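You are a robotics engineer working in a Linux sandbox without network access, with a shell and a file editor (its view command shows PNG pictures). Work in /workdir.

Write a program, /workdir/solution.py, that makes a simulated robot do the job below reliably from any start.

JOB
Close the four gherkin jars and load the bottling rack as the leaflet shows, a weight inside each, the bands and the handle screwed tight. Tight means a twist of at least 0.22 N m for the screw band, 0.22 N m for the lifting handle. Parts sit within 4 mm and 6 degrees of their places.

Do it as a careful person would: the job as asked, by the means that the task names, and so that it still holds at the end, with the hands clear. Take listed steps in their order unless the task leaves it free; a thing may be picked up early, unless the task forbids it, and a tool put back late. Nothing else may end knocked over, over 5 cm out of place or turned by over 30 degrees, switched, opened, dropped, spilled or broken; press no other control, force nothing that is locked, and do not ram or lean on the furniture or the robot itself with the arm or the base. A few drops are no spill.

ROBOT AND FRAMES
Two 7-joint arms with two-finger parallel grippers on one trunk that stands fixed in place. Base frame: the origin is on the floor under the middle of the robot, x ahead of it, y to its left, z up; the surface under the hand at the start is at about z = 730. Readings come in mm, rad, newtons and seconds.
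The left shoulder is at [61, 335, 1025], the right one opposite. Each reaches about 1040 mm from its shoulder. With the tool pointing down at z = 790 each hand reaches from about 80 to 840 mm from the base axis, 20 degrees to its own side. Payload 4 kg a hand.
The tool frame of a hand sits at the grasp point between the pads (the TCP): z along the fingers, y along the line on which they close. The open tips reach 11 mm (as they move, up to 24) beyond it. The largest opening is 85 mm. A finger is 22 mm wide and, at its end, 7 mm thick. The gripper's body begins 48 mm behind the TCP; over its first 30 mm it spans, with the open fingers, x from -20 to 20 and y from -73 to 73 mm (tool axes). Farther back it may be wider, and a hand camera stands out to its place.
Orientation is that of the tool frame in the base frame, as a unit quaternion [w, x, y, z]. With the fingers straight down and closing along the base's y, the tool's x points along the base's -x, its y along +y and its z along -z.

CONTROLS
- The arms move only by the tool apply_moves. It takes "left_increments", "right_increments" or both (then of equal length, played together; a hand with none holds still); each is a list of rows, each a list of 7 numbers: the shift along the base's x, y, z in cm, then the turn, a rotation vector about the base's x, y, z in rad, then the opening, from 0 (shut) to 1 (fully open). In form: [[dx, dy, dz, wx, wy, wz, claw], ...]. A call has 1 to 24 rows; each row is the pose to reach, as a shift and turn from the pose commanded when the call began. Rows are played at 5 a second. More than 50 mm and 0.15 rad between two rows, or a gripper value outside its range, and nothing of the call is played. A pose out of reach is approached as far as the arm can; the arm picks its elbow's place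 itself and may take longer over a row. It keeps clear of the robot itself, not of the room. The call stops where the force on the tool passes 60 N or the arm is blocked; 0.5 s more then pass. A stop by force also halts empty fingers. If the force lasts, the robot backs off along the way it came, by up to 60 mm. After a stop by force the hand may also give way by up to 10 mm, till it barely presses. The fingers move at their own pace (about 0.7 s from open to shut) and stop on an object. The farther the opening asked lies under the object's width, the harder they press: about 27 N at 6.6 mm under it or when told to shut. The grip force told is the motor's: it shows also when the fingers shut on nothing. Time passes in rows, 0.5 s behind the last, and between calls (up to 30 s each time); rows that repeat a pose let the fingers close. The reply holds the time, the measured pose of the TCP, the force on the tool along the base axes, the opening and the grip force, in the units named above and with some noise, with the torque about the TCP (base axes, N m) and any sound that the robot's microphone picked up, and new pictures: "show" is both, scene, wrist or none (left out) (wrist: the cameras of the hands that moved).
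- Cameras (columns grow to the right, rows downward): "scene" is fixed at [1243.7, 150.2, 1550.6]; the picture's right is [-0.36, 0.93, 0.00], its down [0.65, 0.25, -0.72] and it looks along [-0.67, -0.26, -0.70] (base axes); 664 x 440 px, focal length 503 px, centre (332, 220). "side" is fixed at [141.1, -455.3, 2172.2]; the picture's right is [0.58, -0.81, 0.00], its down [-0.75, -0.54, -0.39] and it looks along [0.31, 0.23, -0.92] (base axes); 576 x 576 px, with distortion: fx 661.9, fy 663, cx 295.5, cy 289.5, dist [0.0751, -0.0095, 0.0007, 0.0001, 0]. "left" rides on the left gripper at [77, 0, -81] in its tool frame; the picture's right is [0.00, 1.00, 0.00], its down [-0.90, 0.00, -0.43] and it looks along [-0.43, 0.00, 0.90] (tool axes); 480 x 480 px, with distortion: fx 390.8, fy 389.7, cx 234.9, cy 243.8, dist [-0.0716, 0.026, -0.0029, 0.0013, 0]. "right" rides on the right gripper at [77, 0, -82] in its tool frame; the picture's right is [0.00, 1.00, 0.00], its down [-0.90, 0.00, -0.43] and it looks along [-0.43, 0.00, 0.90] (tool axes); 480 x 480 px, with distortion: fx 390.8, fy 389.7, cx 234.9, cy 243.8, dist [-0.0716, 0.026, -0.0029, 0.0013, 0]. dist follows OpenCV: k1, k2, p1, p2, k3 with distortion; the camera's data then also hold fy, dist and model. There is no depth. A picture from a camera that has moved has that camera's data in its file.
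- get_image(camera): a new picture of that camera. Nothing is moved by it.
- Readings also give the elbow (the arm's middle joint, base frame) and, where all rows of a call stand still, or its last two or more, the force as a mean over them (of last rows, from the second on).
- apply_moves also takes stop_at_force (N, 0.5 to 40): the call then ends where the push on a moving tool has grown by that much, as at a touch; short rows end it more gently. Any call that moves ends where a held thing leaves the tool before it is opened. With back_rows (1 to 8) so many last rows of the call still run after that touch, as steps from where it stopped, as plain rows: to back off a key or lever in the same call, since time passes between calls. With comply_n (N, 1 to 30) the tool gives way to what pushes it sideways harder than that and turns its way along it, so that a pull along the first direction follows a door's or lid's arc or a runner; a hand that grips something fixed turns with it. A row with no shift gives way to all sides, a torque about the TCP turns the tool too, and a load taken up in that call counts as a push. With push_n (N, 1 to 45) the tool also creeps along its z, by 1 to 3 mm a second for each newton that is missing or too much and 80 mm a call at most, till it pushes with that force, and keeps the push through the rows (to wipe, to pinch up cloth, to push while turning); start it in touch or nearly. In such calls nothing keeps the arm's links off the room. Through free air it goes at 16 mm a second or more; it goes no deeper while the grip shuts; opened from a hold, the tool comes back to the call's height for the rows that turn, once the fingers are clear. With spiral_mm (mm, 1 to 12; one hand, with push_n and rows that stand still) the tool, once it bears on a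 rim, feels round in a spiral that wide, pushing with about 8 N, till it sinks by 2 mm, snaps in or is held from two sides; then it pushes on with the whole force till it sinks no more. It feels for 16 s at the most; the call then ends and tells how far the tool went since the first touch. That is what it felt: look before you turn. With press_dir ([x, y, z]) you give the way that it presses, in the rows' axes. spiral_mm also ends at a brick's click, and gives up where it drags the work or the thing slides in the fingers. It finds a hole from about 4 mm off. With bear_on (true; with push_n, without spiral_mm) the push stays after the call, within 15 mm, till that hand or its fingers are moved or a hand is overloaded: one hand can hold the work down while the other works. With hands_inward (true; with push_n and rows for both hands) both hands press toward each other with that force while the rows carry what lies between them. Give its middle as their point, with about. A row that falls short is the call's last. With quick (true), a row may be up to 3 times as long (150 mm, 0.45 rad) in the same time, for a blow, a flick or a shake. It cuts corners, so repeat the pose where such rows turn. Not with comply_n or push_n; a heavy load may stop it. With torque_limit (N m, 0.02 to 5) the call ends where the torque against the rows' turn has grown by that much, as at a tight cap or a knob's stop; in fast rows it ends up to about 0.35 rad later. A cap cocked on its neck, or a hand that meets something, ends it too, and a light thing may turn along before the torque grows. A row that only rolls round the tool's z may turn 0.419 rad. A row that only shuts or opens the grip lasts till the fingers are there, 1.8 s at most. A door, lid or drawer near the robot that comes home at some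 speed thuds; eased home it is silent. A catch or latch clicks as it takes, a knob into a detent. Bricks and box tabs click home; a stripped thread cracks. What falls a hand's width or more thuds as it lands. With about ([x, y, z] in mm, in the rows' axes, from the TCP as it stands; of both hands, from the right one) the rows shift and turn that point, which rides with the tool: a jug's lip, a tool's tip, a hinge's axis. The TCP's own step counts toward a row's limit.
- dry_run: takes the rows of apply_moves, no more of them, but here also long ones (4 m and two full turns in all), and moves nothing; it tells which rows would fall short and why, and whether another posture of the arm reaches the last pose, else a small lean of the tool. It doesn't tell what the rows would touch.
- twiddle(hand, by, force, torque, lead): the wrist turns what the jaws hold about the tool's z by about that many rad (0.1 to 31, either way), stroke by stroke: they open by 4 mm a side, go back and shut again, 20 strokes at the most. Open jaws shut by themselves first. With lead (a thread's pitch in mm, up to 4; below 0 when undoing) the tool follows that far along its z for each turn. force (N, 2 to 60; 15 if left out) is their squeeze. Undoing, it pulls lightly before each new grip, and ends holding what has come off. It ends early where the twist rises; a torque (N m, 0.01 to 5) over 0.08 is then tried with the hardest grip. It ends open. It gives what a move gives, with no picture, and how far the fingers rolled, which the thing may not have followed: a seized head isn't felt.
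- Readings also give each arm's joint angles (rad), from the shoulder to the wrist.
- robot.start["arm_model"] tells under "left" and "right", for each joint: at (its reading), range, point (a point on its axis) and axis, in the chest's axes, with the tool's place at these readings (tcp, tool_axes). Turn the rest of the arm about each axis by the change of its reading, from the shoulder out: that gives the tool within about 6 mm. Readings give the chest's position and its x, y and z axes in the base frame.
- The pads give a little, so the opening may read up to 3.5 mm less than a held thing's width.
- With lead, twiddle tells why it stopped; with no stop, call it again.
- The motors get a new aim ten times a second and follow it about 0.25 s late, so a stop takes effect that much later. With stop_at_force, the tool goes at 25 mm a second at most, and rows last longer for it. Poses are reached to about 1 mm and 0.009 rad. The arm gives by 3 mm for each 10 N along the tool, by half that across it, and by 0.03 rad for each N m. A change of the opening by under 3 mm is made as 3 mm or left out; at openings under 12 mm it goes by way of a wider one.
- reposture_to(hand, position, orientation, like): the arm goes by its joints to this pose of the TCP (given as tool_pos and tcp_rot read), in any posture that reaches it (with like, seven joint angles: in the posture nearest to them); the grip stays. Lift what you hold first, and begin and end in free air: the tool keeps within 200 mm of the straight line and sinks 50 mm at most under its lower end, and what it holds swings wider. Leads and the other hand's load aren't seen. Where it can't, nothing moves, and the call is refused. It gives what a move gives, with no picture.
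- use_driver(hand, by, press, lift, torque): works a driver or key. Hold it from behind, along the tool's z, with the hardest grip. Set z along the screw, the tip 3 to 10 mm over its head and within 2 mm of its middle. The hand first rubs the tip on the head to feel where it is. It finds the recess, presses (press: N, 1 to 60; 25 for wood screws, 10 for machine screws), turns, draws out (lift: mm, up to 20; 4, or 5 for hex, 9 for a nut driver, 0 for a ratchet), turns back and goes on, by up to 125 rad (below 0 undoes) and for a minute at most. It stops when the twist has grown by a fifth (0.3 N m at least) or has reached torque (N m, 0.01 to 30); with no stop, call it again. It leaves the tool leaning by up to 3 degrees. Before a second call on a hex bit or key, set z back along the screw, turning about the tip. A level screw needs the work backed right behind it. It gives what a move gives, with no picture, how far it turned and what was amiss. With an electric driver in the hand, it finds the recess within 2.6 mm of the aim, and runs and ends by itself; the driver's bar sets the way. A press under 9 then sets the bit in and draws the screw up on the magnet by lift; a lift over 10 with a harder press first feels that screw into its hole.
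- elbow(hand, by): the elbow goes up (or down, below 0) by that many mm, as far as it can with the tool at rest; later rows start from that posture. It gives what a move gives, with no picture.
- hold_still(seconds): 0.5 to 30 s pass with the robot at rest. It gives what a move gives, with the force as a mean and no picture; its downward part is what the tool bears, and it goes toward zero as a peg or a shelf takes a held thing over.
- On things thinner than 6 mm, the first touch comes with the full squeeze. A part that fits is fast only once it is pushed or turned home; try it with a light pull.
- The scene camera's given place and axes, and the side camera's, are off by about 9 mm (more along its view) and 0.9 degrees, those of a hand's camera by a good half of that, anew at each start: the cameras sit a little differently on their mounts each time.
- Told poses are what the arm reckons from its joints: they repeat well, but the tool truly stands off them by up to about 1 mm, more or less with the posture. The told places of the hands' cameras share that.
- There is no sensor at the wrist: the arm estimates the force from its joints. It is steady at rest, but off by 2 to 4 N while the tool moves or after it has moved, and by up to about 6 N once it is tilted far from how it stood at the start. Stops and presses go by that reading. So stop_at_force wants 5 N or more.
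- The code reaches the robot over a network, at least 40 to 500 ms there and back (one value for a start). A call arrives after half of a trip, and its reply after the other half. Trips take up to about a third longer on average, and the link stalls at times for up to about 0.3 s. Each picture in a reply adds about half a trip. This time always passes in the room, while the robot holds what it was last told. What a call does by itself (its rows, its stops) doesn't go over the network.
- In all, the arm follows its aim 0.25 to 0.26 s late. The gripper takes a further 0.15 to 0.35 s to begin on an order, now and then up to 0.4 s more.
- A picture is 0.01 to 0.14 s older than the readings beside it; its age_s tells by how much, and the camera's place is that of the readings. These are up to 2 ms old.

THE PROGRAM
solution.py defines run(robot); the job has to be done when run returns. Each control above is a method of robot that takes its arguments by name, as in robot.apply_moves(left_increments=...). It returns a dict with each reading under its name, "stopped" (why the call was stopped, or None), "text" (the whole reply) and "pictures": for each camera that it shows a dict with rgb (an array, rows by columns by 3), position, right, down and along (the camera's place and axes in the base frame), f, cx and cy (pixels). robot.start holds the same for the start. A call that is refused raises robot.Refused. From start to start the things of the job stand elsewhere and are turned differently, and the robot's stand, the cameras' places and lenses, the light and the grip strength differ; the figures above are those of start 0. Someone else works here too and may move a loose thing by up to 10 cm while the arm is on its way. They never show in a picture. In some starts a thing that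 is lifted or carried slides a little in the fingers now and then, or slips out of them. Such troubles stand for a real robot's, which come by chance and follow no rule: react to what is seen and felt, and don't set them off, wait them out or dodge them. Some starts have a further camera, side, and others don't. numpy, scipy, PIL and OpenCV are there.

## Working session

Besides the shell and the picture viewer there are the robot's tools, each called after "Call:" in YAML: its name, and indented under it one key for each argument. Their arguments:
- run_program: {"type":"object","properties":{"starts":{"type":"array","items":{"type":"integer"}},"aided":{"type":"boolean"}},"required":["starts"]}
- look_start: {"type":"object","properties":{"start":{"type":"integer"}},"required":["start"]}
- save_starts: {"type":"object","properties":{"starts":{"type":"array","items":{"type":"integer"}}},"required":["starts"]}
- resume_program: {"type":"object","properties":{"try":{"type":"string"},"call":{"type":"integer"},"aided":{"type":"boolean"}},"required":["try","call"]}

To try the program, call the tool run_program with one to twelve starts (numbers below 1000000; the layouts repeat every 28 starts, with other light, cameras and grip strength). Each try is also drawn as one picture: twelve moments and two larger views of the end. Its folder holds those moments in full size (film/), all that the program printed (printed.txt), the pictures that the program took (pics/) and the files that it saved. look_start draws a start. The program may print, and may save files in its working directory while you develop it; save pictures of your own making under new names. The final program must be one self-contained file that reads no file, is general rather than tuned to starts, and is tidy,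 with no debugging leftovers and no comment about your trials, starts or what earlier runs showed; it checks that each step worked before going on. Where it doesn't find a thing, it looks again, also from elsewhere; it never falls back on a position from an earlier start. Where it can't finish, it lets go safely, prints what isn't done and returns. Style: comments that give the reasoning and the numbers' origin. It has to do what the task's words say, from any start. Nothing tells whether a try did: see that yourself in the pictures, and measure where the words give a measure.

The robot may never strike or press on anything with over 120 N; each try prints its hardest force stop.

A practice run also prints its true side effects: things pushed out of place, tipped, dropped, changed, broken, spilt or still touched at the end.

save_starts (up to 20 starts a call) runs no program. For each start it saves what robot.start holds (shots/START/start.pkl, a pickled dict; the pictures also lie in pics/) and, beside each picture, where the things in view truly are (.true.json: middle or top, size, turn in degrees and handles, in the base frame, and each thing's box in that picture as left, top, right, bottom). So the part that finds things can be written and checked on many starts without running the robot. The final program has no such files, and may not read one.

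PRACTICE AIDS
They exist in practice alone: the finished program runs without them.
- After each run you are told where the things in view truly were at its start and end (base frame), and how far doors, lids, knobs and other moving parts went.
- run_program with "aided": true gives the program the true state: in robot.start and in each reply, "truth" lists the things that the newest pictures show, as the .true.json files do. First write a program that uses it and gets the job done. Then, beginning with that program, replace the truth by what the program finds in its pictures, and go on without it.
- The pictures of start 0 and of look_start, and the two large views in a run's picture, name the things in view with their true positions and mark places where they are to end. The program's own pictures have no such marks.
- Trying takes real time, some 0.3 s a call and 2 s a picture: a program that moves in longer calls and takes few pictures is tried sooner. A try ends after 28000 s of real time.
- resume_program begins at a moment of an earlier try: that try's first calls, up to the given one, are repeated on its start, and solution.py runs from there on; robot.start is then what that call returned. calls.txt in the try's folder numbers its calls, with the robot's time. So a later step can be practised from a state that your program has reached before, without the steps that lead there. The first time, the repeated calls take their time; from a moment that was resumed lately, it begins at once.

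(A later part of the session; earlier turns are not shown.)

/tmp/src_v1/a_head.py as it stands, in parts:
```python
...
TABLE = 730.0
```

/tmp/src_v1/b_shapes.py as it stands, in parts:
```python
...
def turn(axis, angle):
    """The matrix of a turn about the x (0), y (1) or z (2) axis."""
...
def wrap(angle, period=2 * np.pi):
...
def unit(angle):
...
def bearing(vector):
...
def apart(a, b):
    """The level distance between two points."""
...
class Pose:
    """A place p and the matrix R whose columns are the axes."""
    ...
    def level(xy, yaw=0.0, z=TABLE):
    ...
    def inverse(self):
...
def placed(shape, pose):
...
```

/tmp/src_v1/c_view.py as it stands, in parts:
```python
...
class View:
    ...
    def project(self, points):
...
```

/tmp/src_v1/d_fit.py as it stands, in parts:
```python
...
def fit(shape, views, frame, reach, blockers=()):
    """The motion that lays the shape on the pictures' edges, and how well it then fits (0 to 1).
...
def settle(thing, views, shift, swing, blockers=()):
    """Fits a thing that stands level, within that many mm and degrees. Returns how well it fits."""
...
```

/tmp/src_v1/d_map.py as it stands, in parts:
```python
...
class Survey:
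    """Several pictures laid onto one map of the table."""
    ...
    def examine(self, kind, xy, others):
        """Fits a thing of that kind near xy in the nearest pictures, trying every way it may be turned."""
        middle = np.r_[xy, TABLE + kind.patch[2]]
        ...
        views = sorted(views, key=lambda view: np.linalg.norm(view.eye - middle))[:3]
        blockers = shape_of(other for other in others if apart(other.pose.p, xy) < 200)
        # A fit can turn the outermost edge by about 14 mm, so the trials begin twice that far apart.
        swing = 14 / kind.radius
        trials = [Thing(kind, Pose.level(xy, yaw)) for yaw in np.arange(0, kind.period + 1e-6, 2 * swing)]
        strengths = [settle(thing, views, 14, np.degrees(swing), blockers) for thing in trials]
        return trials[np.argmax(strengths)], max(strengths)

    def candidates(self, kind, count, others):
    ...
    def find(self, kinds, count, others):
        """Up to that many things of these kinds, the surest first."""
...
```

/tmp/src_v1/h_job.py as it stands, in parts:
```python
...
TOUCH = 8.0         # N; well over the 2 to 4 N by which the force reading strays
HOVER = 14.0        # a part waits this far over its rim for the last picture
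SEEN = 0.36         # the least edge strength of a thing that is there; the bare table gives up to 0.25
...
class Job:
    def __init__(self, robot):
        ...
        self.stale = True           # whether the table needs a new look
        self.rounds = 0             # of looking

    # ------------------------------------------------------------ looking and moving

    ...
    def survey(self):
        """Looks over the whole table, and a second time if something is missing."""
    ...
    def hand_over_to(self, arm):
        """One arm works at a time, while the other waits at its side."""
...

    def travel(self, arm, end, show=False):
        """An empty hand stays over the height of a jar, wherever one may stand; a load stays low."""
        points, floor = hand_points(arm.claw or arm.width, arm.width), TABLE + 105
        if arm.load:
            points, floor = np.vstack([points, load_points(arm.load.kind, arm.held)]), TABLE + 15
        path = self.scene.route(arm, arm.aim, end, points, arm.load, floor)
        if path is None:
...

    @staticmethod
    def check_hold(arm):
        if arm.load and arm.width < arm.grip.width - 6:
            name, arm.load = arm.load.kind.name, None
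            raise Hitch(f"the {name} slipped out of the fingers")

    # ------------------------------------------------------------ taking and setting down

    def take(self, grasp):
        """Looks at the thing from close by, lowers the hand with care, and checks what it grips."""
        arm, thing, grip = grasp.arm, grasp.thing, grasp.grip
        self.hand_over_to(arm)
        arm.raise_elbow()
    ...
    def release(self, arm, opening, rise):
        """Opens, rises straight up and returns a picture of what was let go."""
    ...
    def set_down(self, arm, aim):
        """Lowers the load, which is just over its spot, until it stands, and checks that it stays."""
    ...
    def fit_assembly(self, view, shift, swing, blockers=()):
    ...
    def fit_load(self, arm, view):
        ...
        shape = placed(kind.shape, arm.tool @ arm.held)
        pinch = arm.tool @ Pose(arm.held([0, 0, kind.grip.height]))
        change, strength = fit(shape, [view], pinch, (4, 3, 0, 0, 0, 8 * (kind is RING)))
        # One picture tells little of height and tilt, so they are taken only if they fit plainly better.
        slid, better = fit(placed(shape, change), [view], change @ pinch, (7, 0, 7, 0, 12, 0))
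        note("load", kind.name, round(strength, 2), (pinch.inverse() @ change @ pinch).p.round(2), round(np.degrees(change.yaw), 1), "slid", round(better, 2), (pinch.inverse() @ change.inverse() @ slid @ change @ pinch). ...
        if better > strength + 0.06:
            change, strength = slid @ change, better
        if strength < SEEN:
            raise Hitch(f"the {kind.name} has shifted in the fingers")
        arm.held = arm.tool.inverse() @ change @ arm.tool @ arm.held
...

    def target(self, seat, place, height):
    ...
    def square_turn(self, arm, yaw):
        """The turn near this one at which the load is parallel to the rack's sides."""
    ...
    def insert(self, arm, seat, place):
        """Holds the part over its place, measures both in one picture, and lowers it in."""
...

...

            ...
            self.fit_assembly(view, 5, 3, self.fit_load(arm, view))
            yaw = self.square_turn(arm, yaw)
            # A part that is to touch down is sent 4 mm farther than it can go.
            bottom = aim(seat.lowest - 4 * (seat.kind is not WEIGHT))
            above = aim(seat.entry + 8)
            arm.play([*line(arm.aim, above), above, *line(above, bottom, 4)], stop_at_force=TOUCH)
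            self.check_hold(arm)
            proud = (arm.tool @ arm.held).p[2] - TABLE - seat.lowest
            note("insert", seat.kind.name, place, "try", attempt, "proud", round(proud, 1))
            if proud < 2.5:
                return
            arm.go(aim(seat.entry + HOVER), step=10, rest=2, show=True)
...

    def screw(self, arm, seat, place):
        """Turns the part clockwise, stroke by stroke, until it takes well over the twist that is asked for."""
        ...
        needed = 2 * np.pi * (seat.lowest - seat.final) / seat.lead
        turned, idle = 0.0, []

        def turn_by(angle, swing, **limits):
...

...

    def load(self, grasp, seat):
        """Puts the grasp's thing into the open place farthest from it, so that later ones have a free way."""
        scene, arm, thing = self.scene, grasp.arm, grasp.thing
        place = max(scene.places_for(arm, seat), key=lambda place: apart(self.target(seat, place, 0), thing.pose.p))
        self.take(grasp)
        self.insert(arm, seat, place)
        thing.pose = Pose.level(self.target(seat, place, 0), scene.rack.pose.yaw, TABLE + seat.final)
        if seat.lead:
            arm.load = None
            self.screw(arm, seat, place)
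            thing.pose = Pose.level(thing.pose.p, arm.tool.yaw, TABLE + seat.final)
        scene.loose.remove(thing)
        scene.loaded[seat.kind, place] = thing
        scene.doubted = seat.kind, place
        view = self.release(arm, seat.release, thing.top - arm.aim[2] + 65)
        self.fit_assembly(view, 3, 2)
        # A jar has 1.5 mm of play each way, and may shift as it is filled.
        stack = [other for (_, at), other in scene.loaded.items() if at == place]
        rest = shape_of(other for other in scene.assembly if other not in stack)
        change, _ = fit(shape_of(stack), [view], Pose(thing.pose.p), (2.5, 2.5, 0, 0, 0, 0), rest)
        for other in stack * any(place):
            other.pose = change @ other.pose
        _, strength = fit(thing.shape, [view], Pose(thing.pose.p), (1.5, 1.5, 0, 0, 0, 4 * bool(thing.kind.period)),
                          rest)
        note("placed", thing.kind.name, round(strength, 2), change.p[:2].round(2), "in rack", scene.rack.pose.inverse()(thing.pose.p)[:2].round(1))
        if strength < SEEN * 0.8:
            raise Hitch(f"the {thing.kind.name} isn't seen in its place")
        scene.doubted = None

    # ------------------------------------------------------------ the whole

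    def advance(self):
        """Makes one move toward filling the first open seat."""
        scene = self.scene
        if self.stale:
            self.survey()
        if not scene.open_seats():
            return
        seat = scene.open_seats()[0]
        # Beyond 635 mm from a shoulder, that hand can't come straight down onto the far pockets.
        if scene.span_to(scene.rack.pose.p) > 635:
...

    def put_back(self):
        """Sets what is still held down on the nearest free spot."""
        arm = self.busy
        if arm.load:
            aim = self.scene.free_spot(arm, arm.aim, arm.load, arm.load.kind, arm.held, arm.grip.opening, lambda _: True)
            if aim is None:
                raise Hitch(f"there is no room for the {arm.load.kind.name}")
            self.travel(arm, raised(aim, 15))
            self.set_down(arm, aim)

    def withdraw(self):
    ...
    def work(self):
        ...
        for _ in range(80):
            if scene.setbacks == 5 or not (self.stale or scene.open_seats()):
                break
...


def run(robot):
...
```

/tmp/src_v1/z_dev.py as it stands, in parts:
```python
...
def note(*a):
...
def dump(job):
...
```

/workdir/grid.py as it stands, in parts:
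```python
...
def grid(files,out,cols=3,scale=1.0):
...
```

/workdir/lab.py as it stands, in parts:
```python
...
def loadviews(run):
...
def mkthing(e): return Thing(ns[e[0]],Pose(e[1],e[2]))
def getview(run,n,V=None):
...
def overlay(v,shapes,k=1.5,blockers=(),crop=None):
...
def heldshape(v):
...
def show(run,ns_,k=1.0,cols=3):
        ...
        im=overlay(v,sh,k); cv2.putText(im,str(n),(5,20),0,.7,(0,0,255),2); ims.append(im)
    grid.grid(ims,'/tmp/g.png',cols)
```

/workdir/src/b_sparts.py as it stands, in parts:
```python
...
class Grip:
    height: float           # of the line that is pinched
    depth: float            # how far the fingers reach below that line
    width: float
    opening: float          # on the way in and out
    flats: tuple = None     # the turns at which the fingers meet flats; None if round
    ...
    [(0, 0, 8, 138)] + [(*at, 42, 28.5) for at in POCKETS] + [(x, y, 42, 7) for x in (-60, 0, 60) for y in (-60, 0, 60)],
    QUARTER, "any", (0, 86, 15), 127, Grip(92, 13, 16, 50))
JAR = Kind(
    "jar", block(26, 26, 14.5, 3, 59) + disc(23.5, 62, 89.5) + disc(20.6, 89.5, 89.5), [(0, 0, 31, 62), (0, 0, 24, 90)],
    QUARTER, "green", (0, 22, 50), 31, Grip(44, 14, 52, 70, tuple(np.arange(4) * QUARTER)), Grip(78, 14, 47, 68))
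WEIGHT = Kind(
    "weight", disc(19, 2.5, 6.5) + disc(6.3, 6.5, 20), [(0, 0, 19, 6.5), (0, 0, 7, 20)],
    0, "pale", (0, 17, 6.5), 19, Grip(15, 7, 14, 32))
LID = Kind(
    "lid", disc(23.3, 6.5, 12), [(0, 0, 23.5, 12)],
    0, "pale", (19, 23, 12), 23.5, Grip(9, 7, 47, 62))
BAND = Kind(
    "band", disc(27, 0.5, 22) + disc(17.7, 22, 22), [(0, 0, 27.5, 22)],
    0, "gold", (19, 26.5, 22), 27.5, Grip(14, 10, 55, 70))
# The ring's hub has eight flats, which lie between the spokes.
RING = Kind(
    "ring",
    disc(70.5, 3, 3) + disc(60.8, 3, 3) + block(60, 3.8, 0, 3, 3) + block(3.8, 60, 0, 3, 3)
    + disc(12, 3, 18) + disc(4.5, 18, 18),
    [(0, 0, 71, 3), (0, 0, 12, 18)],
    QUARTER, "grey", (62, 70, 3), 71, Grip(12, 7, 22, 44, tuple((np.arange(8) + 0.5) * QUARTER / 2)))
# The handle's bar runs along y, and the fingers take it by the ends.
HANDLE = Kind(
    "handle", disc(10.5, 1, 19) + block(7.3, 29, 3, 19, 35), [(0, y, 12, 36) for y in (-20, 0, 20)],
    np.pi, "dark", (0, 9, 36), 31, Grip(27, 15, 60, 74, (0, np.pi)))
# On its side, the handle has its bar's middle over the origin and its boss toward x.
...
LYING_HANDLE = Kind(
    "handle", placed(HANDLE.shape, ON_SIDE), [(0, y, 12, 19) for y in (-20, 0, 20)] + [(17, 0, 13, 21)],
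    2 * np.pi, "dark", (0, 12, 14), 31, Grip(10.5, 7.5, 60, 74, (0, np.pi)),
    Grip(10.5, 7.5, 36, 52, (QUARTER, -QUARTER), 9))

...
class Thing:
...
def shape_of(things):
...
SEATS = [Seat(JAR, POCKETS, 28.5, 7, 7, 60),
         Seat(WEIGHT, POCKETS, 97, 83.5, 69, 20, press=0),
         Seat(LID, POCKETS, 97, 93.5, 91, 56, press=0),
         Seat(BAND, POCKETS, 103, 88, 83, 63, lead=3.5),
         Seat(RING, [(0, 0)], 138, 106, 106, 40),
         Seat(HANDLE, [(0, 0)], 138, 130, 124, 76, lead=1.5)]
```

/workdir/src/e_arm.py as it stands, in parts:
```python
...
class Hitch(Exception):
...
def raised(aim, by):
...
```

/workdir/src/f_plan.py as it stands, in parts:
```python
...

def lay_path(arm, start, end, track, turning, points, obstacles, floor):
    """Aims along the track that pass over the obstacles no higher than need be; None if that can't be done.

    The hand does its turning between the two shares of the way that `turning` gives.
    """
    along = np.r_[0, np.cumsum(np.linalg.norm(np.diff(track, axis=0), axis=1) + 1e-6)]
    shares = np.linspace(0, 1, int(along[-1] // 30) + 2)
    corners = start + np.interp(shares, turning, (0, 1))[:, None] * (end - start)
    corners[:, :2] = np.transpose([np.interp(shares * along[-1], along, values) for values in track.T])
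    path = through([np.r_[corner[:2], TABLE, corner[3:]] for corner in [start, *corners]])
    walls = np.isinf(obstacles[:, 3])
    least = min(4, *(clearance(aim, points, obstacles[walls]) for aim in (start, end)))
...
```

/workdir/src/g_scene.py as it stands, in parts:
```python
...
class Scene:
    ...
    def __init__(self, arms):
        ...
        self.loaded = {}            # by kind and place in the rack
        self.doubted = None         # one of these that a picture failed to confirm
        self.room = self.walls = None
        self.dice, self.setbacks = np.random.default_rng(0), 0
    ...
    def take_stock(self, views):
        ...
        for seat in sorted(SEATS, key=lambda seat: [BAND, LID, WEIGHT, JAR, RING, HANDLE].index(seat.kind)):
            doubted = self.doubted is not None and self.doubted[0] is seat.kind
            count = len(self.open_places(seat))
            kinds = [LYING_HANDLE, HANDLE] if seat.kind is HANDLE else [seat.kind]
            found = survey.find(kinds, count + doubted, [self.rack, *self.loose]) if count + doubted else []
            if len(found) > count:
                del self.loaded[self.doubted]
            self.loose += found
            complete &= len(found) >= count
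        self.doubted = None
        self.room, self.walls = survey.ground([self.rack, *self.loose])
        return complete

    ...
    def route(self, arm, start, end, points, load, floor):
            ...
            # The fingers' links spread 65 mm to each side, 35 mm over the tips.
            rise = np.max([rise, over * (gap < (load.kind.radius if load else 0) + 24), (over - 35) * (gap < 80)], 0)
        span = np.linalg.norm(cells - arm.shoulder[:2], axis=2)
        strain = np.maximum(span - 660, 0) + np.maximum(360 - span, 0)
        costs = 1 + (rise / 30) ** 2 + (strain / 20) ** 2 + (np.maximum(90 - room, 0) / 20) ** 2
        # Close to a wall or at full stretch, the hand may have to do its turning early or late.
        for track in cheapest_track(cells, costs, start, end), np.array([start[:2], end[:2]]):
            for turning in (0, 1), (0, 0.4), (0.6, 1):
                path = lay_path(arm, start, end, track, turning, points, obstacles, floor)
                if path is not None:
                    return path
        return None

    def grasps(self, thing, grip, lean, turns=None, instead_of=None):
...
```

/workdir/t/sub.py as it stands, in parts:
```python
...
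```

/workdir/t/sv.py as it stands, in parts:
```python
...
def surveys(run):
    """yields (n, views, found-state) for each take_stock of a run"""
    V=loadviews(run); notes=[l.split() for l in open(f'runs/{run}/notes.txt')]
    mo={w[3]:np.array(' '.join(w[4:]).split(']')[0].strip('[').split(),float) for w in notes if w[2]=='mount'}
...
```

```bash
cd /workdir && cat > t/ev_load.py <<'E'
import sys; sys.path.insert(0,'.')
from lab import *
from multiprocessing import Pool
def one(run):
    V=loadviews(run); out=[]
    for n,d in V.items():
        if not d['held']: continue
        v=getview(run,n,V); kind,shape=heldshape(v); pose=v.tool@Pose(*d['held'][1:])
        p=pose([0,0,kind.grip.height]); pinch=Pose.level(p,v.tool.yaw,p[2]); sw=8*(kind is RING)
        c0,s0=fit(shape,[v],pinch,(4,2,0,0,0,sw))
        best=[]
        for drop in np.arange(3,min(kind.height-kind.grip.tips,30),8):
            low=Pose([0,0,-drop]); c,s=fit(placed(shape,low),[v],low@pinch,(5,2,5,0,0,sw)); best.append((s,c@low))
        s1,c1=max(best,key=lambda e:e[0])
        c2,s2=fit(placed(shape,c1),[v],c1@pinch,(4,0,4,0,12,0)); c2=c2@c1
        f=lambda c:(pinch.inverse()@c@pinch).p.round(1)
        out.append((kind.name,run[4:],n,round(s0,2),f(c0),round(s1-s0,2),f(c1),round(s2-s1,2),f(c2),round(np.degrees(c2.lean),1)))
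    return out
if __name__=='__main__':
    runs=[os.path.basename(r) for p in sys.argv[1:] for r in sorted(glob.glob('runs/'+p+'*'))]
    R=sum(Pool(6).map(one,runs),[])
    pickle.dump(R,open('/tmp/evload.pkl','wb'))
    for k in ('jar','weight','lid','band','ring','handle'):
        r=[e for e in R if e[0]==k]
        odd=lambda e:e[5]>.025 or e[7]>.035 or abs(e[6][2])>2.5
        q=[e for e in r if not odd(e)]
        if q: print(k,len(r),'plain: s0 min',min(e[3] for e in q),'dz',np.round(np.percentile([e[6][2] for e in q],[0,50,100]),1),'gain',max(e[5] for e in q),'tiltgain',max(e[7] for e in q))
        for e in r:
            if odd(e): print('   ',*e)
E
nproc; time python3 t/ev_load.py 017
```

```text
2
jar 29 plain: s0 min 0.37 dz [-0.9 -0.2  2.2] gain 0.02 tiltgain 0.01
    jar start17 101 0.58 [-0.1  0.3  0. ] 0.03 [-0.3  0.   0.6] 0.02 [-0.2  0.   0.8] 0.4
    jar start2 66 0.43 [-1.4  0.4 -0. ] 0.12 [-0.5  0.6 -3.6] 0.02 [-0.5  0.6 -3.4] 0.6
    jar start2 68 0.42 [ 0.1 -0.3  0. ] 0.07 [ 3.3  2.6 -6. ] 0.02 [ 1.6  2.6 -3.1] 0.5
    jar start2 70 0.43 [0.5 0.3 0. ] 0.03 [ 6.4  2.6 -5.6] 0.0 [ 6.   2.6 -8.3] 2.0
    jar start25 278 0.39 [3.3 0.5 0. ] 0.01 [  5.4   0.3 -12. ] 0.02 [ 4.2  0.3 -8.6] 1.6
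    jar start29 98 0.43 [-0.1 -0.6  0. ] -0.0 [ 4.1 -1.9 -6.8] 0.01 [ 3.4 -1.9 -6.5] 1.5
    jar start42 144 0.42 [ 1.9 -1.7 -0. ] 0.05 [ -5.    1.1 -19.6] 0.0 [ -5.    1.1 -19.4] 0.1
    jar start42 148 0.44 [ 0.1 -0.7  0. ] 0.03 [-1.8  0.3  2.7] -0.01 [-0.7  0.3 -2.2] 4.0
weight 15 plain: s0 min 0.53 dz [-0.9  0.3  1.3] gain 0.01 tiltgain 0.02
lid 11 plain: s0 min 0.59 dz [-0.5  0.1  0.4] gain -0.0 tiltgain 0.01
    lid start2 200 0.51 [-4.2  1.6  0. ] 0.18 [-1.2  0.4 -3.6] 0.0 [-1.   0.4 -3.8] 0.0
    lid start2 202 0.54 [-0.3 -1.1  0. ] 0.16 [ 3.4 -1.1 -3.6] -0.0 [ 3.2 -1.1 -3.3] 0.4
band 11 plain: s0 min 0.72 dz [-0.3  0.3  1.1] gain 0.02 tiltgain 0.0
    band start2 328 0.74 [-1.1 -0.6  0. ] 0.04 [ 0.4 -0.4 -2.4] 0.0 [ 0.7 -0.4 -2.5] 0.9
    band start2 330 0.74 [-0.6 -0.1  0. ] 0.05 [ 0.6  0.  -1.8] 0.0 [ 0.7  0.  -1.8] 0.1
    band start2 332 0.75 [ 0.1  0.  -0. ] 0.04 [ 1.5  0.  -2. ] 0.0 [ 1.2  0.  -1.5] 0.4
    band start29 183 0.75 [0.3 0.4 0. ] 0.03 [-0.6  0.5  1.3] 0.01 [-0.2  0.5  1. ] 0.6
ring 2 plain: s0 min 0.64 dz [0.2 0.4 0.5] gain 0.01 tiltgain -0.0
handle 2 plain: s0 min 0.75 dz [2.1 2.1 2.1] gain 0.02 tiltgain 0.0
    handle start29 321 0.72 [1.1 1.4 0. ] 0.0 [ 1.6  1.5 -1.6] 0.04 [1.2 1.5 0.5] 4.1
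real	0m7.496s
user	0m14.157s
sys	0m0.546s
```

```bash
cd /workdir && python3 - <<'E'
from lab import *
ims=[]
for run,n in (('017_start2',66),('017_start29',98),('017_start17',101),('017_start42',144),('017_start42',148),('017_start25',278)):
    v=getview(run,n); im=overlay(v,[(heldshape(v)[1],(0,0,255),[])],1.1); cv2.putText(im,f'{run} {n}',(5,20),0,.7,(0,0,255),2); ims.append(im)
grid.grid(ims,'/tmp/g.png',3)
E
```

```text
(no output)
```

View /tmp/g.png

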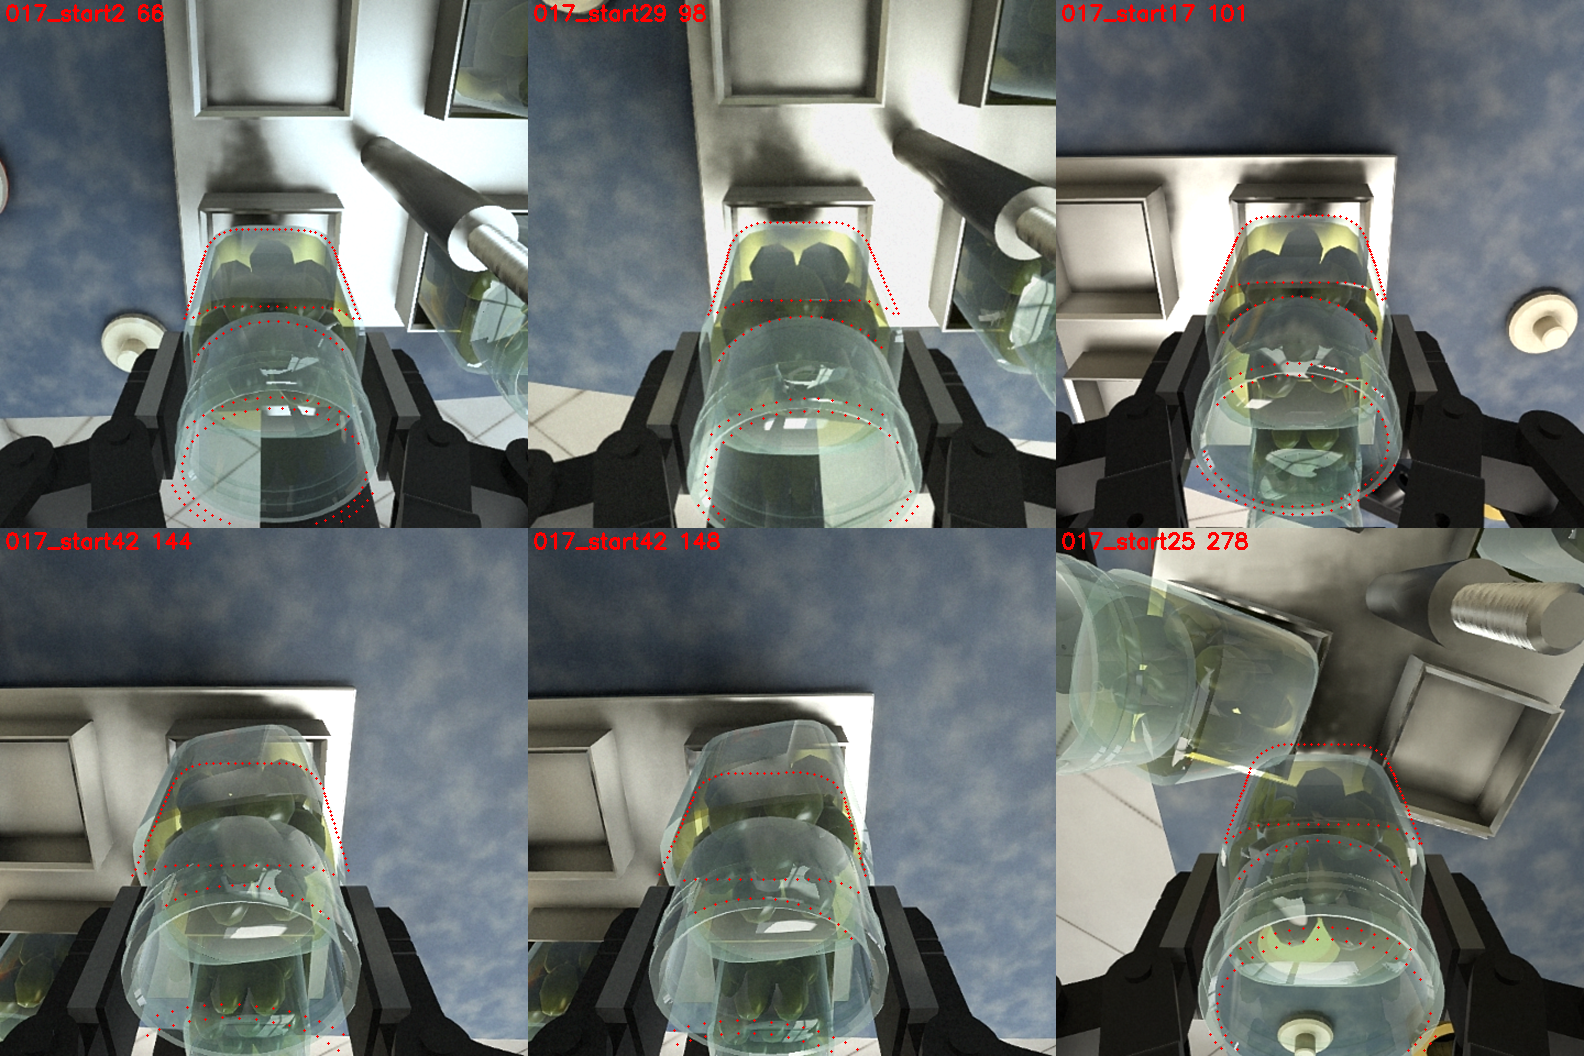

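```bash
cd /workdir && cp -r src /tmp/src_v2 && python3 - <<'E'
import sys; sys.path.insert(0,'t')
from sub import sub
# ---- routes
sub('f_plan.py','''def lay_path(arm, start, end, track, turning, points, obstacles, floor):
    """Aims along the track that pass over the obstacles no higher than need be; None if that can't be done.

    The hand does its turning between the two shares of the way that `turning` gives.
    """
    along = np.r_[0, np.cumsum(np.linalg.norm(np.diff(track, axis=0), axis=1) + 1e-6)]
    shares = np.linspace(0, 1, int(along[-1] // 30) + 2)
    corners = start + np.interp(shares, turning, (0, 1))[:, None] * (end - start)
    corners[:, :2] = np.transpose([np.interp(shares * along[-1], along, values) for values in track.T])
    path = through([np.r_[corner[:2], TABLE, corner[3:]] for corner in [start, *corners]])
''','''def course(start, end, track, turning, leaning):
    """Aims along the track, of no height yet. The hand turns and leans between the given shares of the way."""
    along = np.r_[0, np.cumsum(np.linalg.norm(np.diff(track, axis=0), axis=1) + 1e-6)]
    shares = np.linspace(0, 1, int(along[-1] // 30 + np.abs(end - start)[3:].max() // 0.5) + 2)
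    corners = np.c_[np.transpose([np.interp(shares * along[-1], along, values) for values in track.T]), 0 * shares,
                    np.interp(shares, turning, (start[3], end[3])), np.interp(shares, leaning, (start[4], end[4]))]
    return through([corners[0], *corners])


def lay_path(arm, start, end, path, points, obstacles, floor):
    """Lifts a course over the obstacles, no higher than need be; None if that can't be done."""
''')
sub('g_scene.py','''            rise = np.max([rise, over * (gap < (load.kind.radius if load else 0) + 24), (over - 35) * (gap < 80)], 0)''',
'''            rise = np.max([rise, over * (gap < (load.kind.radius if load else 0) + 30), (over - 35) * (gap < 95)], 0)''')
sub('g_scene.py','''        costs = 1 + (rise / 30) ** 2 + (strain / 20) ** 2 + (np.maximum(90 - room, 0) / 20) ** 2
        # Close to a wall or at full stretch, the hand may have to do its turning early or late.
        for track in cheapest_track(cells, costs, start, end), np.array([start[:2], end[:2]]):
            for turning in (0, 1), (0, 0.4), (0.6, 1):
                path = lay_path(arm, start, end, track, turning, points, obstacles, floor)
                if path is not None:
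                    return path
        return None
''','''        costs = 1 + (rise / 30) ** 2 + (strain / 20) ** 2 + (np.maximum(90 + rise / 2 - room, 0) / 20) ** 2
        # Close to a wall or at full stretch, the hand may have to turn early, late or on a detour into the open.
        middle = (start[:2] + end[:2]) / 2
        detour = middle + 120 * unit(bearing((520, 200 * arm.sign) - middle))
        tracks = cheapest_track(cells, costs, start, end), [start[:2], end[:2]], [start[:2], detour, end[:2]]
        shares = (0, 1), (0, 0.4), (0.6, 1), (0.4, 0.6)
        for track, leaning, turning in itertools.product(tracks, shares[:3 if abs(end[4] - start[4]) > 0.1 else 1], shares):
            path = lay_path(arm, start, end, course(start, end, np.array(track), turning, leaning), points, obstacles, floor)
            if path is not None:
                return path
        return None
''')
sub('h_job.py','''        place = max(scene.places_for(arm, seat), key=lambda place: apart(self.target(seat, place, 0), thing.pose.p))''',
'''        place = min(scene.places_for(arm, seat), key=lambda place: apart(self.target(seat, place, 0), thing.pose.p))''')
E
time python3 t/fake.py 1 2 3 7 12 14 17 23 25 6 9 13; python3 t/routes.py 7 25 2 14 >/dev/null
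```

```text
1 ok 2s rows 1668 calls 212 [800. -82.] [570.   0.] jR0* hR0* jL0* RACKR24 RACKR12 RACKR12 RACKR0 jL24* wL35* hR50*
2 ok 2s rows 1605 calls 200 [660.  -1.] [560. -10.] bR0* RACKR12 RACKR0 wL35* lL35* bR24* hR0* hR50*
3 ok 2s rows 1694 calls 213 [ 670. -115.] [550. -30.] lR0* lR0* jL0* RACKR0 RACKR0 jR24* jL35* wL12* hR0* hR50*
7 ok 2s rows 1558 calls 196 [772.  89.] [550.  20.] jL0* wL0* RACKL12 RACKL12 RACKL0 jL24* lL12* hR50*
12 ok 1s rows 1583 calls 196 [ 661. -102.] [530. -50.] bR0* RACKR0 RACKR0 jL24* wR24* lR12* lL12* hR50*
14 ok 2s rows 1626 calls 210 [ 704. -103.] [580.   0.] lL0* lL0* lL0* RACKR0 RACKR0 RACKR0 jL24* jL45* bR12* hR50*
17 ok 2s rows 1805 calls 220 [819.  33.] [600.   0.] wL0* wR0* hR0* bL0* RACKL24 RACKL12 RACKL12 jL12* lL12* hL50*
23 ok 2s rows 1708 calls 221 [714.  -8.] [570.   0.] wR0* wR0* lL0* RACKL12 RACKL0 jL12* jL12* lL12* bL35* hR0* hR50*
25 ok 2s rows 1672 calls 208 [ 596. -165.] [ 490. -100.] wR0* RACKR0 RACKR0 jL12* jL12* jR24* bR45* hL12* hL50*
6 ok 1s rows 1477 calls 180 [630.   1.] [570.   0.] RACKR0 jL12* wL12* wL12* bL24* hR50*
9 ok 2s rows 1572 calls 195 [612. -13.] [570.   0.] jR0* jL0* RACKL0 jL12* jR24* lL12* hR0* hR50*
13 ok 2s rows 1659 calls 195 [ 553. -123.] [520. -60.] lL0* RACKL0 jL35* wL24* wL24* hR0* hR50*
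real	0m21.945s
user	0m22.031s
sys	0m0.079s
```

View /tmp/g.png

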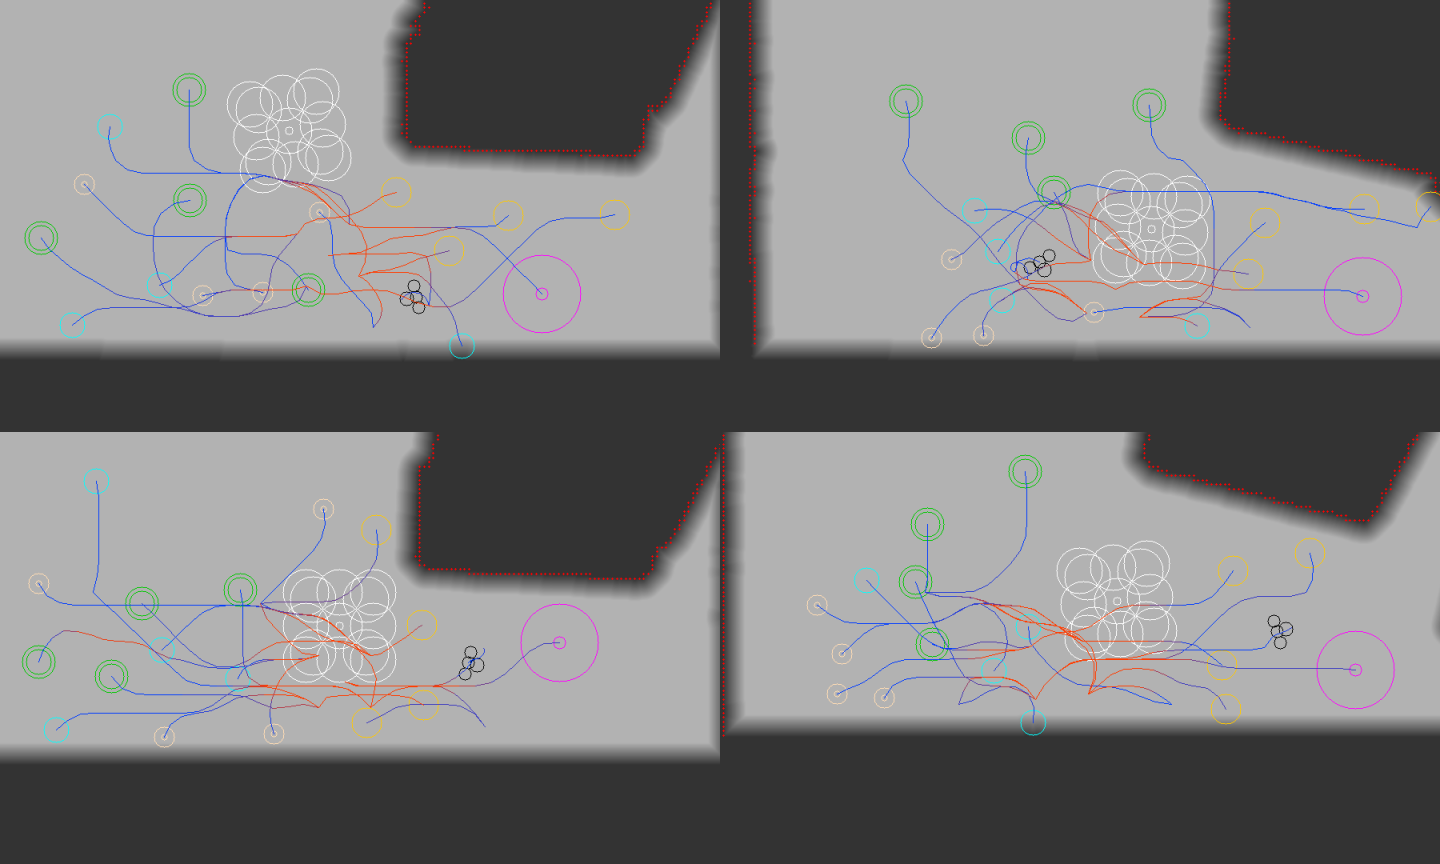

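```bash
cd /workdir && python3 - <<'E'
import sys; sys.path.insert(0,'t')
from sub import sub
H='h_job.py'
sub(H,'''HOVER = 14.0 ''','''HOVER = 18.0 ''')
sub(H,'''        self.rounds = 0             # of looking
''','''        self.rounds = 0             # of looking
        self.turned = {}            # how far each band and the handle have been screwed on
''')
sub(H,'''    def travel(self, arm, end, show=False):
        """An empty hand stays over the height of a jar, wherever one may stand; a load stays low."""
        points, floor = hand_points(arm.claw or arm.width, arm.width), TABLE + 105
        if arm.load:
            points, floor = np.vstack([points, load_points(arm.load.kind, arm.held)]), TABLE + 15
''','''    def travel(self, arm, end, show=False, sag=0.0):
        """An empty hand stays over the height of a jar, wherever one may stand; a load stays low.

        `sag` is how much lower the load may hang than it is known to.
        """
        points, floor = hand_points(arm.claw or arm.width, arm.width), TABLE + 105
        if arm.load:
            load = load_points(arm.load.kind, arm.held @ Pose([0, 0, -sag]))
            points, floor = np.vstack([points, load]), TABLE + 15
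        else:
            arm.adopt_reading()
''')
sub(H,'''    @staticmethod
    def check_hold(arm):
        if arm.load and arm.width < arm.grip.width - 6:
            name, arm.load = arm.load.kind.name, None
            raise Hitch(f"the {name} slipped out of the fingers")
''','''    @staticmethod
    def check_hold(arm):
        """A jar that slides down may still hang by its neck, which is 5 mm narrower."""
        if arm.load is None or arm.width > arm.grip.width - 3.5:
            return
        kind = arm.load.kind
        note("slip", kind.name, arm.width, (arm.tool @ arm.held).p.round())
        arm.grip = next((grip for grip in kind.grips if abs(arm.width - grip.width) < 3.5), None)
        if arm.grip is None:
            arm.load = None
        raise Hitch(f"the {kind.name} has slipped")
''')
sub(H,'''        change, strength = fit(shape, [view], pinch, (4, 3, 0, 0, 0, 8 * (kind is RING)))
        # One picture tells little of height and tilt, so they are taken only if they fit plainly better.
        slid, better = fit(placed(shape, change), [view], change @ pinch, (7, 0, 7, 0, 12, 0))
        note("load", kind.name, round(strength, 2), (pinch.inverse() @ change @ pinch).p.round(2), round(np.degrees(change.yaw), 1), "slid", round(better, 2), (pinch.inverse() @ change.inverse() @ slid @ change @ pinch).p.round(1), round(np.degrees(slid.lean), 1))
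        if better > strength + 0.06:
            change, strength = slid @ change, better
        if strength < SEEN:
''','''        swing = 8 * (kind is RING)

        def refit(start, *reach):
            change, strength = fit(placed(shape, start), [view], start @ pinch, reach)
            return change @ start, strength

        change, strength = refit(Pose(), 4, 2, 0, 0, 0, swing)
        # One picture tells less of height and tilt, so a slide and a swing count only if they fit plainly better.
        slid, better = max((refit(Pose([0, 0, -drop]), 5, 2, 5, 0, 0, swing) for drop in np.arange(3, arm.grip.hold, 8)),
                           key=lambda found: found[1])
        note("load", kind.name, round(strength, 2), (pinch.inverse() @ change @ pinch).p.round(1), round(np.degrees(change.yaw), 1), "slid", round(better, 2), (pinch.inverse() @ slid @ pinch).p.round(1))
        if better > strength + 0.035:
            change, strength = slid, better
        swung, better = refit(change, 4, 0, 4, 0, 12, 0)
        if better > strength + 0.06:
            note("swung", round(better, 2), (pinch.inverse() @ swung @ pinch).p.round(1), round(np.degrees(swung.lean), 1))
            change, strength = swung, better
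        if strength < SEEN:
''')
sub(H,'''        pinch = arm.tool @ Pose(arm.held([0, 0, kind.grip.height]))
''','''        pinch = Pose((arm.tool @ arm.held)([0, 0, kind.grip.height]), turn(2, arm.tool.yaw))
''')
sub(H,'''            yaw = self.square_turn(arm, yaw)
            # A part that is to touch down is sent 4 mm farther than it can go.
            bottom = aim(seat.lowest - 4 * (seat.kind is not WEIGHT))
            above = aim(seat.entry + 8)
            arm.play([*line(arm.aim, above), above, *line(above, bottom, 4)], stop_at_force=TOUCH)
''','''            yaw = self.square_turn(arm, yaw)
            above, bottom = aim(seat.entry + 8), aim(seat.lowest - seat.press)
            arm.play([*line(arm.aim, above), above, *line(above, bottom, 4)], stop_at_force=TOUCH)
''')
sub(H,'''            if proud < 2.5:
''','''            if proud < max((seat.entry - seat.lowest) / 2, 2.5):
''')
sub(H,'''        turned, idle = 0.0, []
''','''        turned, idle = 0.0, []
''')
sub(H,'''        self.turned = {}            # how far each band and the handle have been screwed on
''','')
s=open('src/h_job.py').read()
a=s.index('    def load(self, grasp, seat):'); b=s.index('    # ------------------------------------------------------------ the whole')
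s=s[:a]+'''    def load(self, grasp, seat):
        """Puts the grasp's thing into the nearest open place."""
        scene, arm, thing = self.scene, grasp.arm, grasp.thing
        place = min(scene.places_for(arm, seat), key=lambda place: apart(self.target(seat, place, 0), thing.pose.p))
        self.take(grasp)
        scene.doubted = seat, place
        self.insert(arm, seat, place)
        thing.pose = Pose.level(self.target(seat, place, 0), scene.rack.pose.yaw, TABLE + seat.final)
        if seat.lead:
            arm.load = None
            self.screw(arm, seat, place)
            thing.pose = Pose.level(thing.pose.p, arm.tool.yaw, TABLE + seat.final)
        scene.loose.remove(thing)
        self.confirm(thing, place, self.release(arm, seat.release, thing.top - arm.aim[2] + 65))

    def confirm(self, thing, place, view):
        """Counts the thing as loaded if the picture shows it in its place."""
        scene = self.scene
        self.fit_assembly(view, 3, 2, thing.shape)
        # A jar has 1.5 mm of play each way, and may shift as it is filled.
        stack = [thing, *(other for (_, at), other in scene.loaded.items() if at == place)]
        rest = shape_of(other for other in scene.assembly if other not in stack)
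        change, _ = fit(shape_of(stack), [view], Pose(thing.pose.p), (3, 3, 0, 0, 0, 0), rest)
        for other in stack * any(place):
            other.pose = change @ other.pose
        _, strength = fit(thing.shape, [view], Pose(thing.pose.p), (1.5, 1.5, 0, 0, 0, 4 * bool(thing.kind.period)),
                          rest)
        note("placed", thing.kind.name, round(strength, 2), change.p[:2].round(2), "in rack", scene.rack.pose.inverse()(thing.pose.p)[:2].round(1), "free", *[(round(s, 2), c.p.round(1)) for c, s in [fit(thing.shape, [view], Pose(thing.pose.p), (3, 3, 7, 0, 0, 0), rest)]][0])
        if strength < SEEN:
            raise Hitch(f"the {thing.kind.name} isn't seen in its place")
        scene.loaded[thing.kind, place], scene.doubted = thing, None

    def inspect(self, seat, place):
        """A part that went missing on its way to a place may have dropped in. This looks there from close by."""
        scene = self.scene
        arm = next((arm for arm in (self.busy, *self.arms) if place in scene.places_for(arm, seat)), self.busy)
        height = seat.lowest if seat.lead else seat.final
        thing = Thing(seat.kind, Pose.level(self.target(seat, place, 0), scene.rack.pose.yaw, TABLE + height))
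        self.hand_over_to(arm)
        arm.claw = seat.kind.grip.opening
        # Each try looks from another side.
        yaw = arm.mid_roll(thing.pose.p) + 0.8 * wrap(scene.setbacks - 1, 3)
        self.travel(arm, np.r_[thing.pose.p[:2], TABLE + seat.entry + 65, yaw, 0], show=True)
        view = arm.view()
        if seat.kind in (JAR, WEIGHT, LID):
            return self.confirm(thing, place, view)
        # The others still have to be turned, so they are taken up again from there.
        self.fit_assembly(view, 5, 3, thing.shape)
        thing, strength = Survey([view]).examine(thing.kind, thing.pose.p, [])
        if strength < SEEN:
            raise Hitch(f"the {thing.kind.name} isn't seen in its place")
        scene.loose.append(thing)
        scene.doubted = None

'''+s[b:]
open('src/h_job.py','w').write(s)
sub(H,'''        if not scene.open_seats():
            return
        seat = scene.open_seats()[0]
''','''        if scene.doubted:
            return self.inspect(*scene.doubted)
        seat = scene.open_seats()[0]
''')
sub(H,'''            if scene.setbacks == 5 or not (self.stale or scene.open_seats()):''','''            if scene.setbacks == 5 or not scene.open_seats():''')
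sub(H,'''        """Sets what is still held down on the nearest free spot."""
        arm = self.busy
        if arm.load:
            aim = self.scene.free_spot(arm, arm.aim, arm.load, arm.load.kind, arm.held, arm.grip.opening, lambda _: True)
            if aim is None:
                raise Hitch(f"there is no room for the {arm.load.kind.name}")
            self.travel(arm, raised(aim, 15))
            self.set_down(arm, aim)
''','''        """Sets what is still held down on the nearest free spot, allowing for it to have slid as far as it can."""
        arm = self.busy
        if arm.load:
            kind = arm.load.kind
            aim = self.scene.free_spot(arm, arm.aim, arm.load, kind, arm.held, arm.grip.opening, lambda _: True)
            if aim is None:
                raise Hitch(f"there is no room for the {kind.name}")
            sag = kind.height - min(grip.tips for grip in kind.grips) if arm.grip is kind.other_grip else arm.grip.hold
            self.travel(arm, raised(aim, sag + 15), sag=sag)
            self.set_down(arm, aim)
''')
G='g_scene.py'
sub(G,'''        self.doubted = None         # one of these that a picture failed to confirm
''','''        self.doubted = None         # the seat and place that a part is bound for, until it is seen there
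''')
sub(G,'''            doubted = self.doubted is not None and self.doubted[0] is seat.kind
            count = len(self.open_places(seat))
            kinds = [LYING_HANDLE, HANDLE] if seat.kind is HANDLE else [seat.kind]
            found = survey.find(kinds, count + doubted, [self.rack, *self.loose]) if count + doubted else []
            if len(found) > count:
                del self.loaded[self.doubted]
            self.loose += found
            complete &= len(found) >= count
        self.doubted = None
''','''            count = len(self.open_places(seat))
            kinds = [LYING_HANDLE, HANDLE] if seat.kind is HANDLE else [seat.kind]
            found = survey.find(kinds, count, [self.rack, *self.loose]) if count else []
            self.loose += found
            if self.doubted and self.doubted[0] is seat:
                count -= 1
                if len(found) > count:
                    self.doubted = None
            complete &= len(found) >= count
''')
P='b_sparts.py'
sub(P,'''    depth: float            # how far the fingers reach below that line
''','''    depth: float            # how far the fingers reach below that line
    hold: float             # how far the part can slide before they lose that face
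''')
for a,b in (('Grip(92, 13, 16','Grip(92, 13, 27, 16'),('Grip(44, 14, 52','Grip(44, 14, 29, 52'),('Grip(78, 14, 47','Grip(78, 14, 25, 47'),('Grip(15, 7, 14','Grip(15, 7, 12, 14'),('Grip(9, 7, 47','Grip(9, 7, 10, 47'),('Grip(14, 10, 55','Grip(14, 10, 18, 55'),('Grip(12, 7, 22','Grip(12, 7, 13, 22'),('Grip(27, 15, 60','Grip(27, 15, 23, 60'),('Grip(10.5, 7.5, 60','Grip(10.5, 7.5, 15, 60'),('Grip(10.5, 7.5, 36','Grip(10.5, 7.5, 15, 36')): sub(P,a,b)
E
grep -n "examine" src/*.py
```

```text
src/d_map.py:45:    def examine(self, kind, xy, others):
src/d_map.py:66:            thing, strength = self.examine(kind, CELLS[cell], others)
src/h_job.py:409:        thing, strength = Survey([view]).examine(thing.kind, thing.pose.p, [])
```

```bash
cd /workdir && python3 - <<'E'
import sys; sys.path.insert(0,'t')
from sub import sub
H='h_job.py'
sub(H,'''        arm.grip = next((grip for grip in kind.grips if abs(arm.width - grip.width) < 3.5), None)
        if arm.grip is None:
            arm.load = None
        raise Hitch''','''        if kind is JAR and arm.width > JAR.other_grip.width - 3.5:
            arm.held, arm.grip = arm.held @ Pose([0, 0, arm.grip.tips - JAR.other_grip.tips]), JAR.other_grip
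        else:
            arm.load = None
        raise Hitch''')
sub(H,'''            sag = kind.height - min(grip.tips for grip in kind.grips) if arm.grip is kind.other_grip else arm.grip.hold
            self.travel(arm, raised(aim, sag + 15), sag=sag)
''','''            self.travel(arm, raised(aim, arm.grip.hold + 15), sag=arm.grip.hold)
''')
sub(H,'''        thing, strength = Survey([view]).examine(thing.kind, thing.pose.p, [])
''','''        thing, strength = search(seat.kind, self.target(seat, place, height), [view], 5, shape_of(scene.assembly))
        note("inspect", seat.kind.name, round(strength, 2))
''')
sub('d_map.py','''        blockers = shape_of(other for other in others if apart(other.pose.p, xy) < 200)
        # A fit can turn the outermost edge by about 14 mm, so the trials begin twice that far apart.
        swing = 14 / kind.radius
        trials = [Thing(kind, Pose.level(xy, yaw)) for yaw in np.arange(0, kind.period + 1e-6, 2 * swing)]
        strengths = [settle(thing, views, 14, np.degrees(swing), blockers) for thing in trials]
        return trials[np.argmax(strengths)], max(strengths)
''','''        blockers = shape_of(other for other in others if apart(other.pose.p, xy) < 200)
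        return search(kind, np.r_[xy, TABLE], views, 14, blockers)
''')
sub('d_map.py','''"""Fits a thing of that kind near xy in the nearest pictures, trying every way it may be turned."""''','''"""Fits a thing of that kind near xy in the nearest pictures."""''')
open('src/d_fit.py','a').write('''

def search(kind, foot, views, shift, blockers):
    """The best fitting thing of that kind near the foot, however it is turned, and how well it fits."""
    # A fit can turn the outermost edge by about 14 mm, so the trials begin twice that far apart.
    swing = 14 / kind.radius
    trials = [Thing(kind, Pose(foot, turn(2, yaw))) for yaw in np.arange(0, kind.period + 1e-6, 2 * swing)]
    strengths = [settle(thing, views, shift, np.degrees(swing), blockers) for thing in trials]
    return trials[np.argmax(strengths)], max(strengths)
''')
E
cat > t/ev_seat.py <<'E'
import sys; sys.path.insert(0,'.')
from lab import *
from collections import defaultdict
R=defaultdict(list)
for run in ('015_start0','017_start29','017_start2','017_start35'):
    V=loadviews(run)
    for l in open(f'runs/{run}/notes.txt'):
        w=l.split()
        if w[2]!='placed': continue
        n=int(w[0]); v=getview(run,n,V); A=[mkthing(e) for e in v.d['state']['assembly']]
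        t=A[-1]; i=[s.kind for s in SEATS].index(t.kind)
        stack=[a for a in A[1:] if apart(a.pose.p,t.pose.p)<5]; rest=shape_of(a for a in A if a not in stack)
        c,_=fit(shape_of(A),[v],Pose(A[0].pose.p),(3,3,0,0,0,2)); 
        for a in A: a.pose=c@a.pose
        for tag,extra in (('there',None),('absent',SEATS[i+1] if i<5 and i!=3 else None)):
            if tag=='absent' and extra is None: continue
            th=t if extra is None else Thing(extra.kind,Pose.level(t.pose.p,t.pose.yaw,TABLE+(extra.lowest if extra.lead else extra.final)))
            st=stack+[th]*(extra is not None)
            c,_=fit(shape_of(st),[v],Pose(th.pose.p),(3,3,0,0,0,0),rest)
            _,s=fit(placed(th.shape,c),[v],Pose(th.pose.p),(1.5,1.5,0,0,0,4*bool(th.kind.period)),rest)
            R[th.kind.name,tag].append(round(s,2))
for k in sorted(R): print(k,sorted(R[k]))
E
python3 t/ev_seat.py
```

```text
('band', 'absent') [np.float64(0.28), np.float64(0.29), np.float64(0.31), np.float64(0.31), np.float64(0.31), np.float64(0.31), np.float64(0.32), np.float64(0.32), np.float64(0.33), np.float64(0.35), np.float64(0.35), np.float64(0.38), np.float64(0.39)]
('band', 'there') [np.float64(0.67), np.float64(0.68), np.float64(0.69), np.float64(0.69), np.float64(0.7), np.float64(0.7), np.float64(0.7), np.float64(0.71), np.float64(0.72), np.float64(0.72), np.float64(0.73), np.float64(0.73)]
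('handle', 'absent') [np.float64(0.34), np.float64(0.36), np.float64(0.38)]
('handle', 'there') [np.float64(0.74), np.float64(0.76), np.float64(0.76)]
('jar', 'there') [np.float64(0.57), np.float64(0.58), np.float64(0.58), np.float64(0.58), np.float64(0.58), np.float64(0.59), np.float64(0.59), np.float64(0.59), np.float64(0.59), np.float64(0.6), np.float64(0.6), np.float64(0.6), np.float64(0.61), np.float64(0.61), np.float64(0.62), np.float64(0.62)]
('lid', 'absent') [np.float64(0.34), np.float64(0.38), np.float64(0.4), np.float64(0.4), np.float64(0.41), np.float64(0.41), np.float64(0.42), np.float64(0.43), np.float64(0.43), np.float64(0.44), np.float64(0.44), np.float64(0.45), np.float64(0.45), np.float64(0.47), np.float64(0.49), np.float64(0.49)]
('lid', 'there') [np.float64(0.63), np.float64(0.63), np.float64(0.63), np.float64(0.64), np.float64(0.65), np.float64(0.65), np.float64(0.65), np.float64(0.66), np.float64(0.68), np.float64(0.68), np.float64(0.69), np.float64(0.69), np.float64(0.71)]
('ring', 'there') [np.float64(0.64), np.float64(0.66), np.float64(0.69)]
('weight', 'absent') [np.float64(0.32), np.float64(0.33), np.float64(0.34), np.float64(0.37), np.float64(0.41), np.float64(0.42), np.float64(0.45), np.float64(0.46), np.float64(0.47), np.float64(0.48), np.float64(0.48), np.float64(0.48), np.float64(0.49), np.float64(0.49), np.float64(0.5), np.float64(0.5)]
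('weight', 'there') [np.float64(0.42), np.float64(0.43), np.float64(0.43), np.float64(0.43), np.float64(0.44), np.float64(0.44), np.float64(0.45), np.float64(0.45), np.float64(0.45), np.float64(0.46), np.float64(0.46), np.float64(0.47), np.float64(0.48), np.float64(0.5), np.float64(0.5), np.float64(0.52)]
```

```bash
cd /workdir && python3 - <<'E'
from lab import *
ims=[]
for run in ('015_start0','017_start29','017_start2','017_start35'):
    V=loadviews(run); c={'jar':0,'weight':0}
    for l in open(f'runs/{run}/notes.txt'):
        w=l.split()
        if w[2]!='placed' or w[3] not in c: continue
        c[w[3]]+=1
        if c[w[3]] not in (1,4,2) : continue
        n=int(w[0]); v=getview(run,n,V); t=mkthing(v.d['state']['assembly'][-1])
        W=placed(WEIGHT.shape,Pose.level(t.pose.p,0,TABLE+69))
        k=1.6; im=overlay(v,[(W,(0,0,255),[])],k); p=(v.project(np.r_[t.pose.p[:2],TABLE+80])*k).astype(int); h=125
        im=np.pad(im,((600,600),(600,600),(0,0)))[p[1]+600-h:p[1]+600+h,p[0]+600-h:p[0]+600+h].copy(); cv2.putText(im,f'{w[3]} {n}',(5,20),0,.7,(0,0,255),2); ims.append(im)
grid.grid(ims,'/tmp/g.png',6)
E
```

```text
(no output)
```

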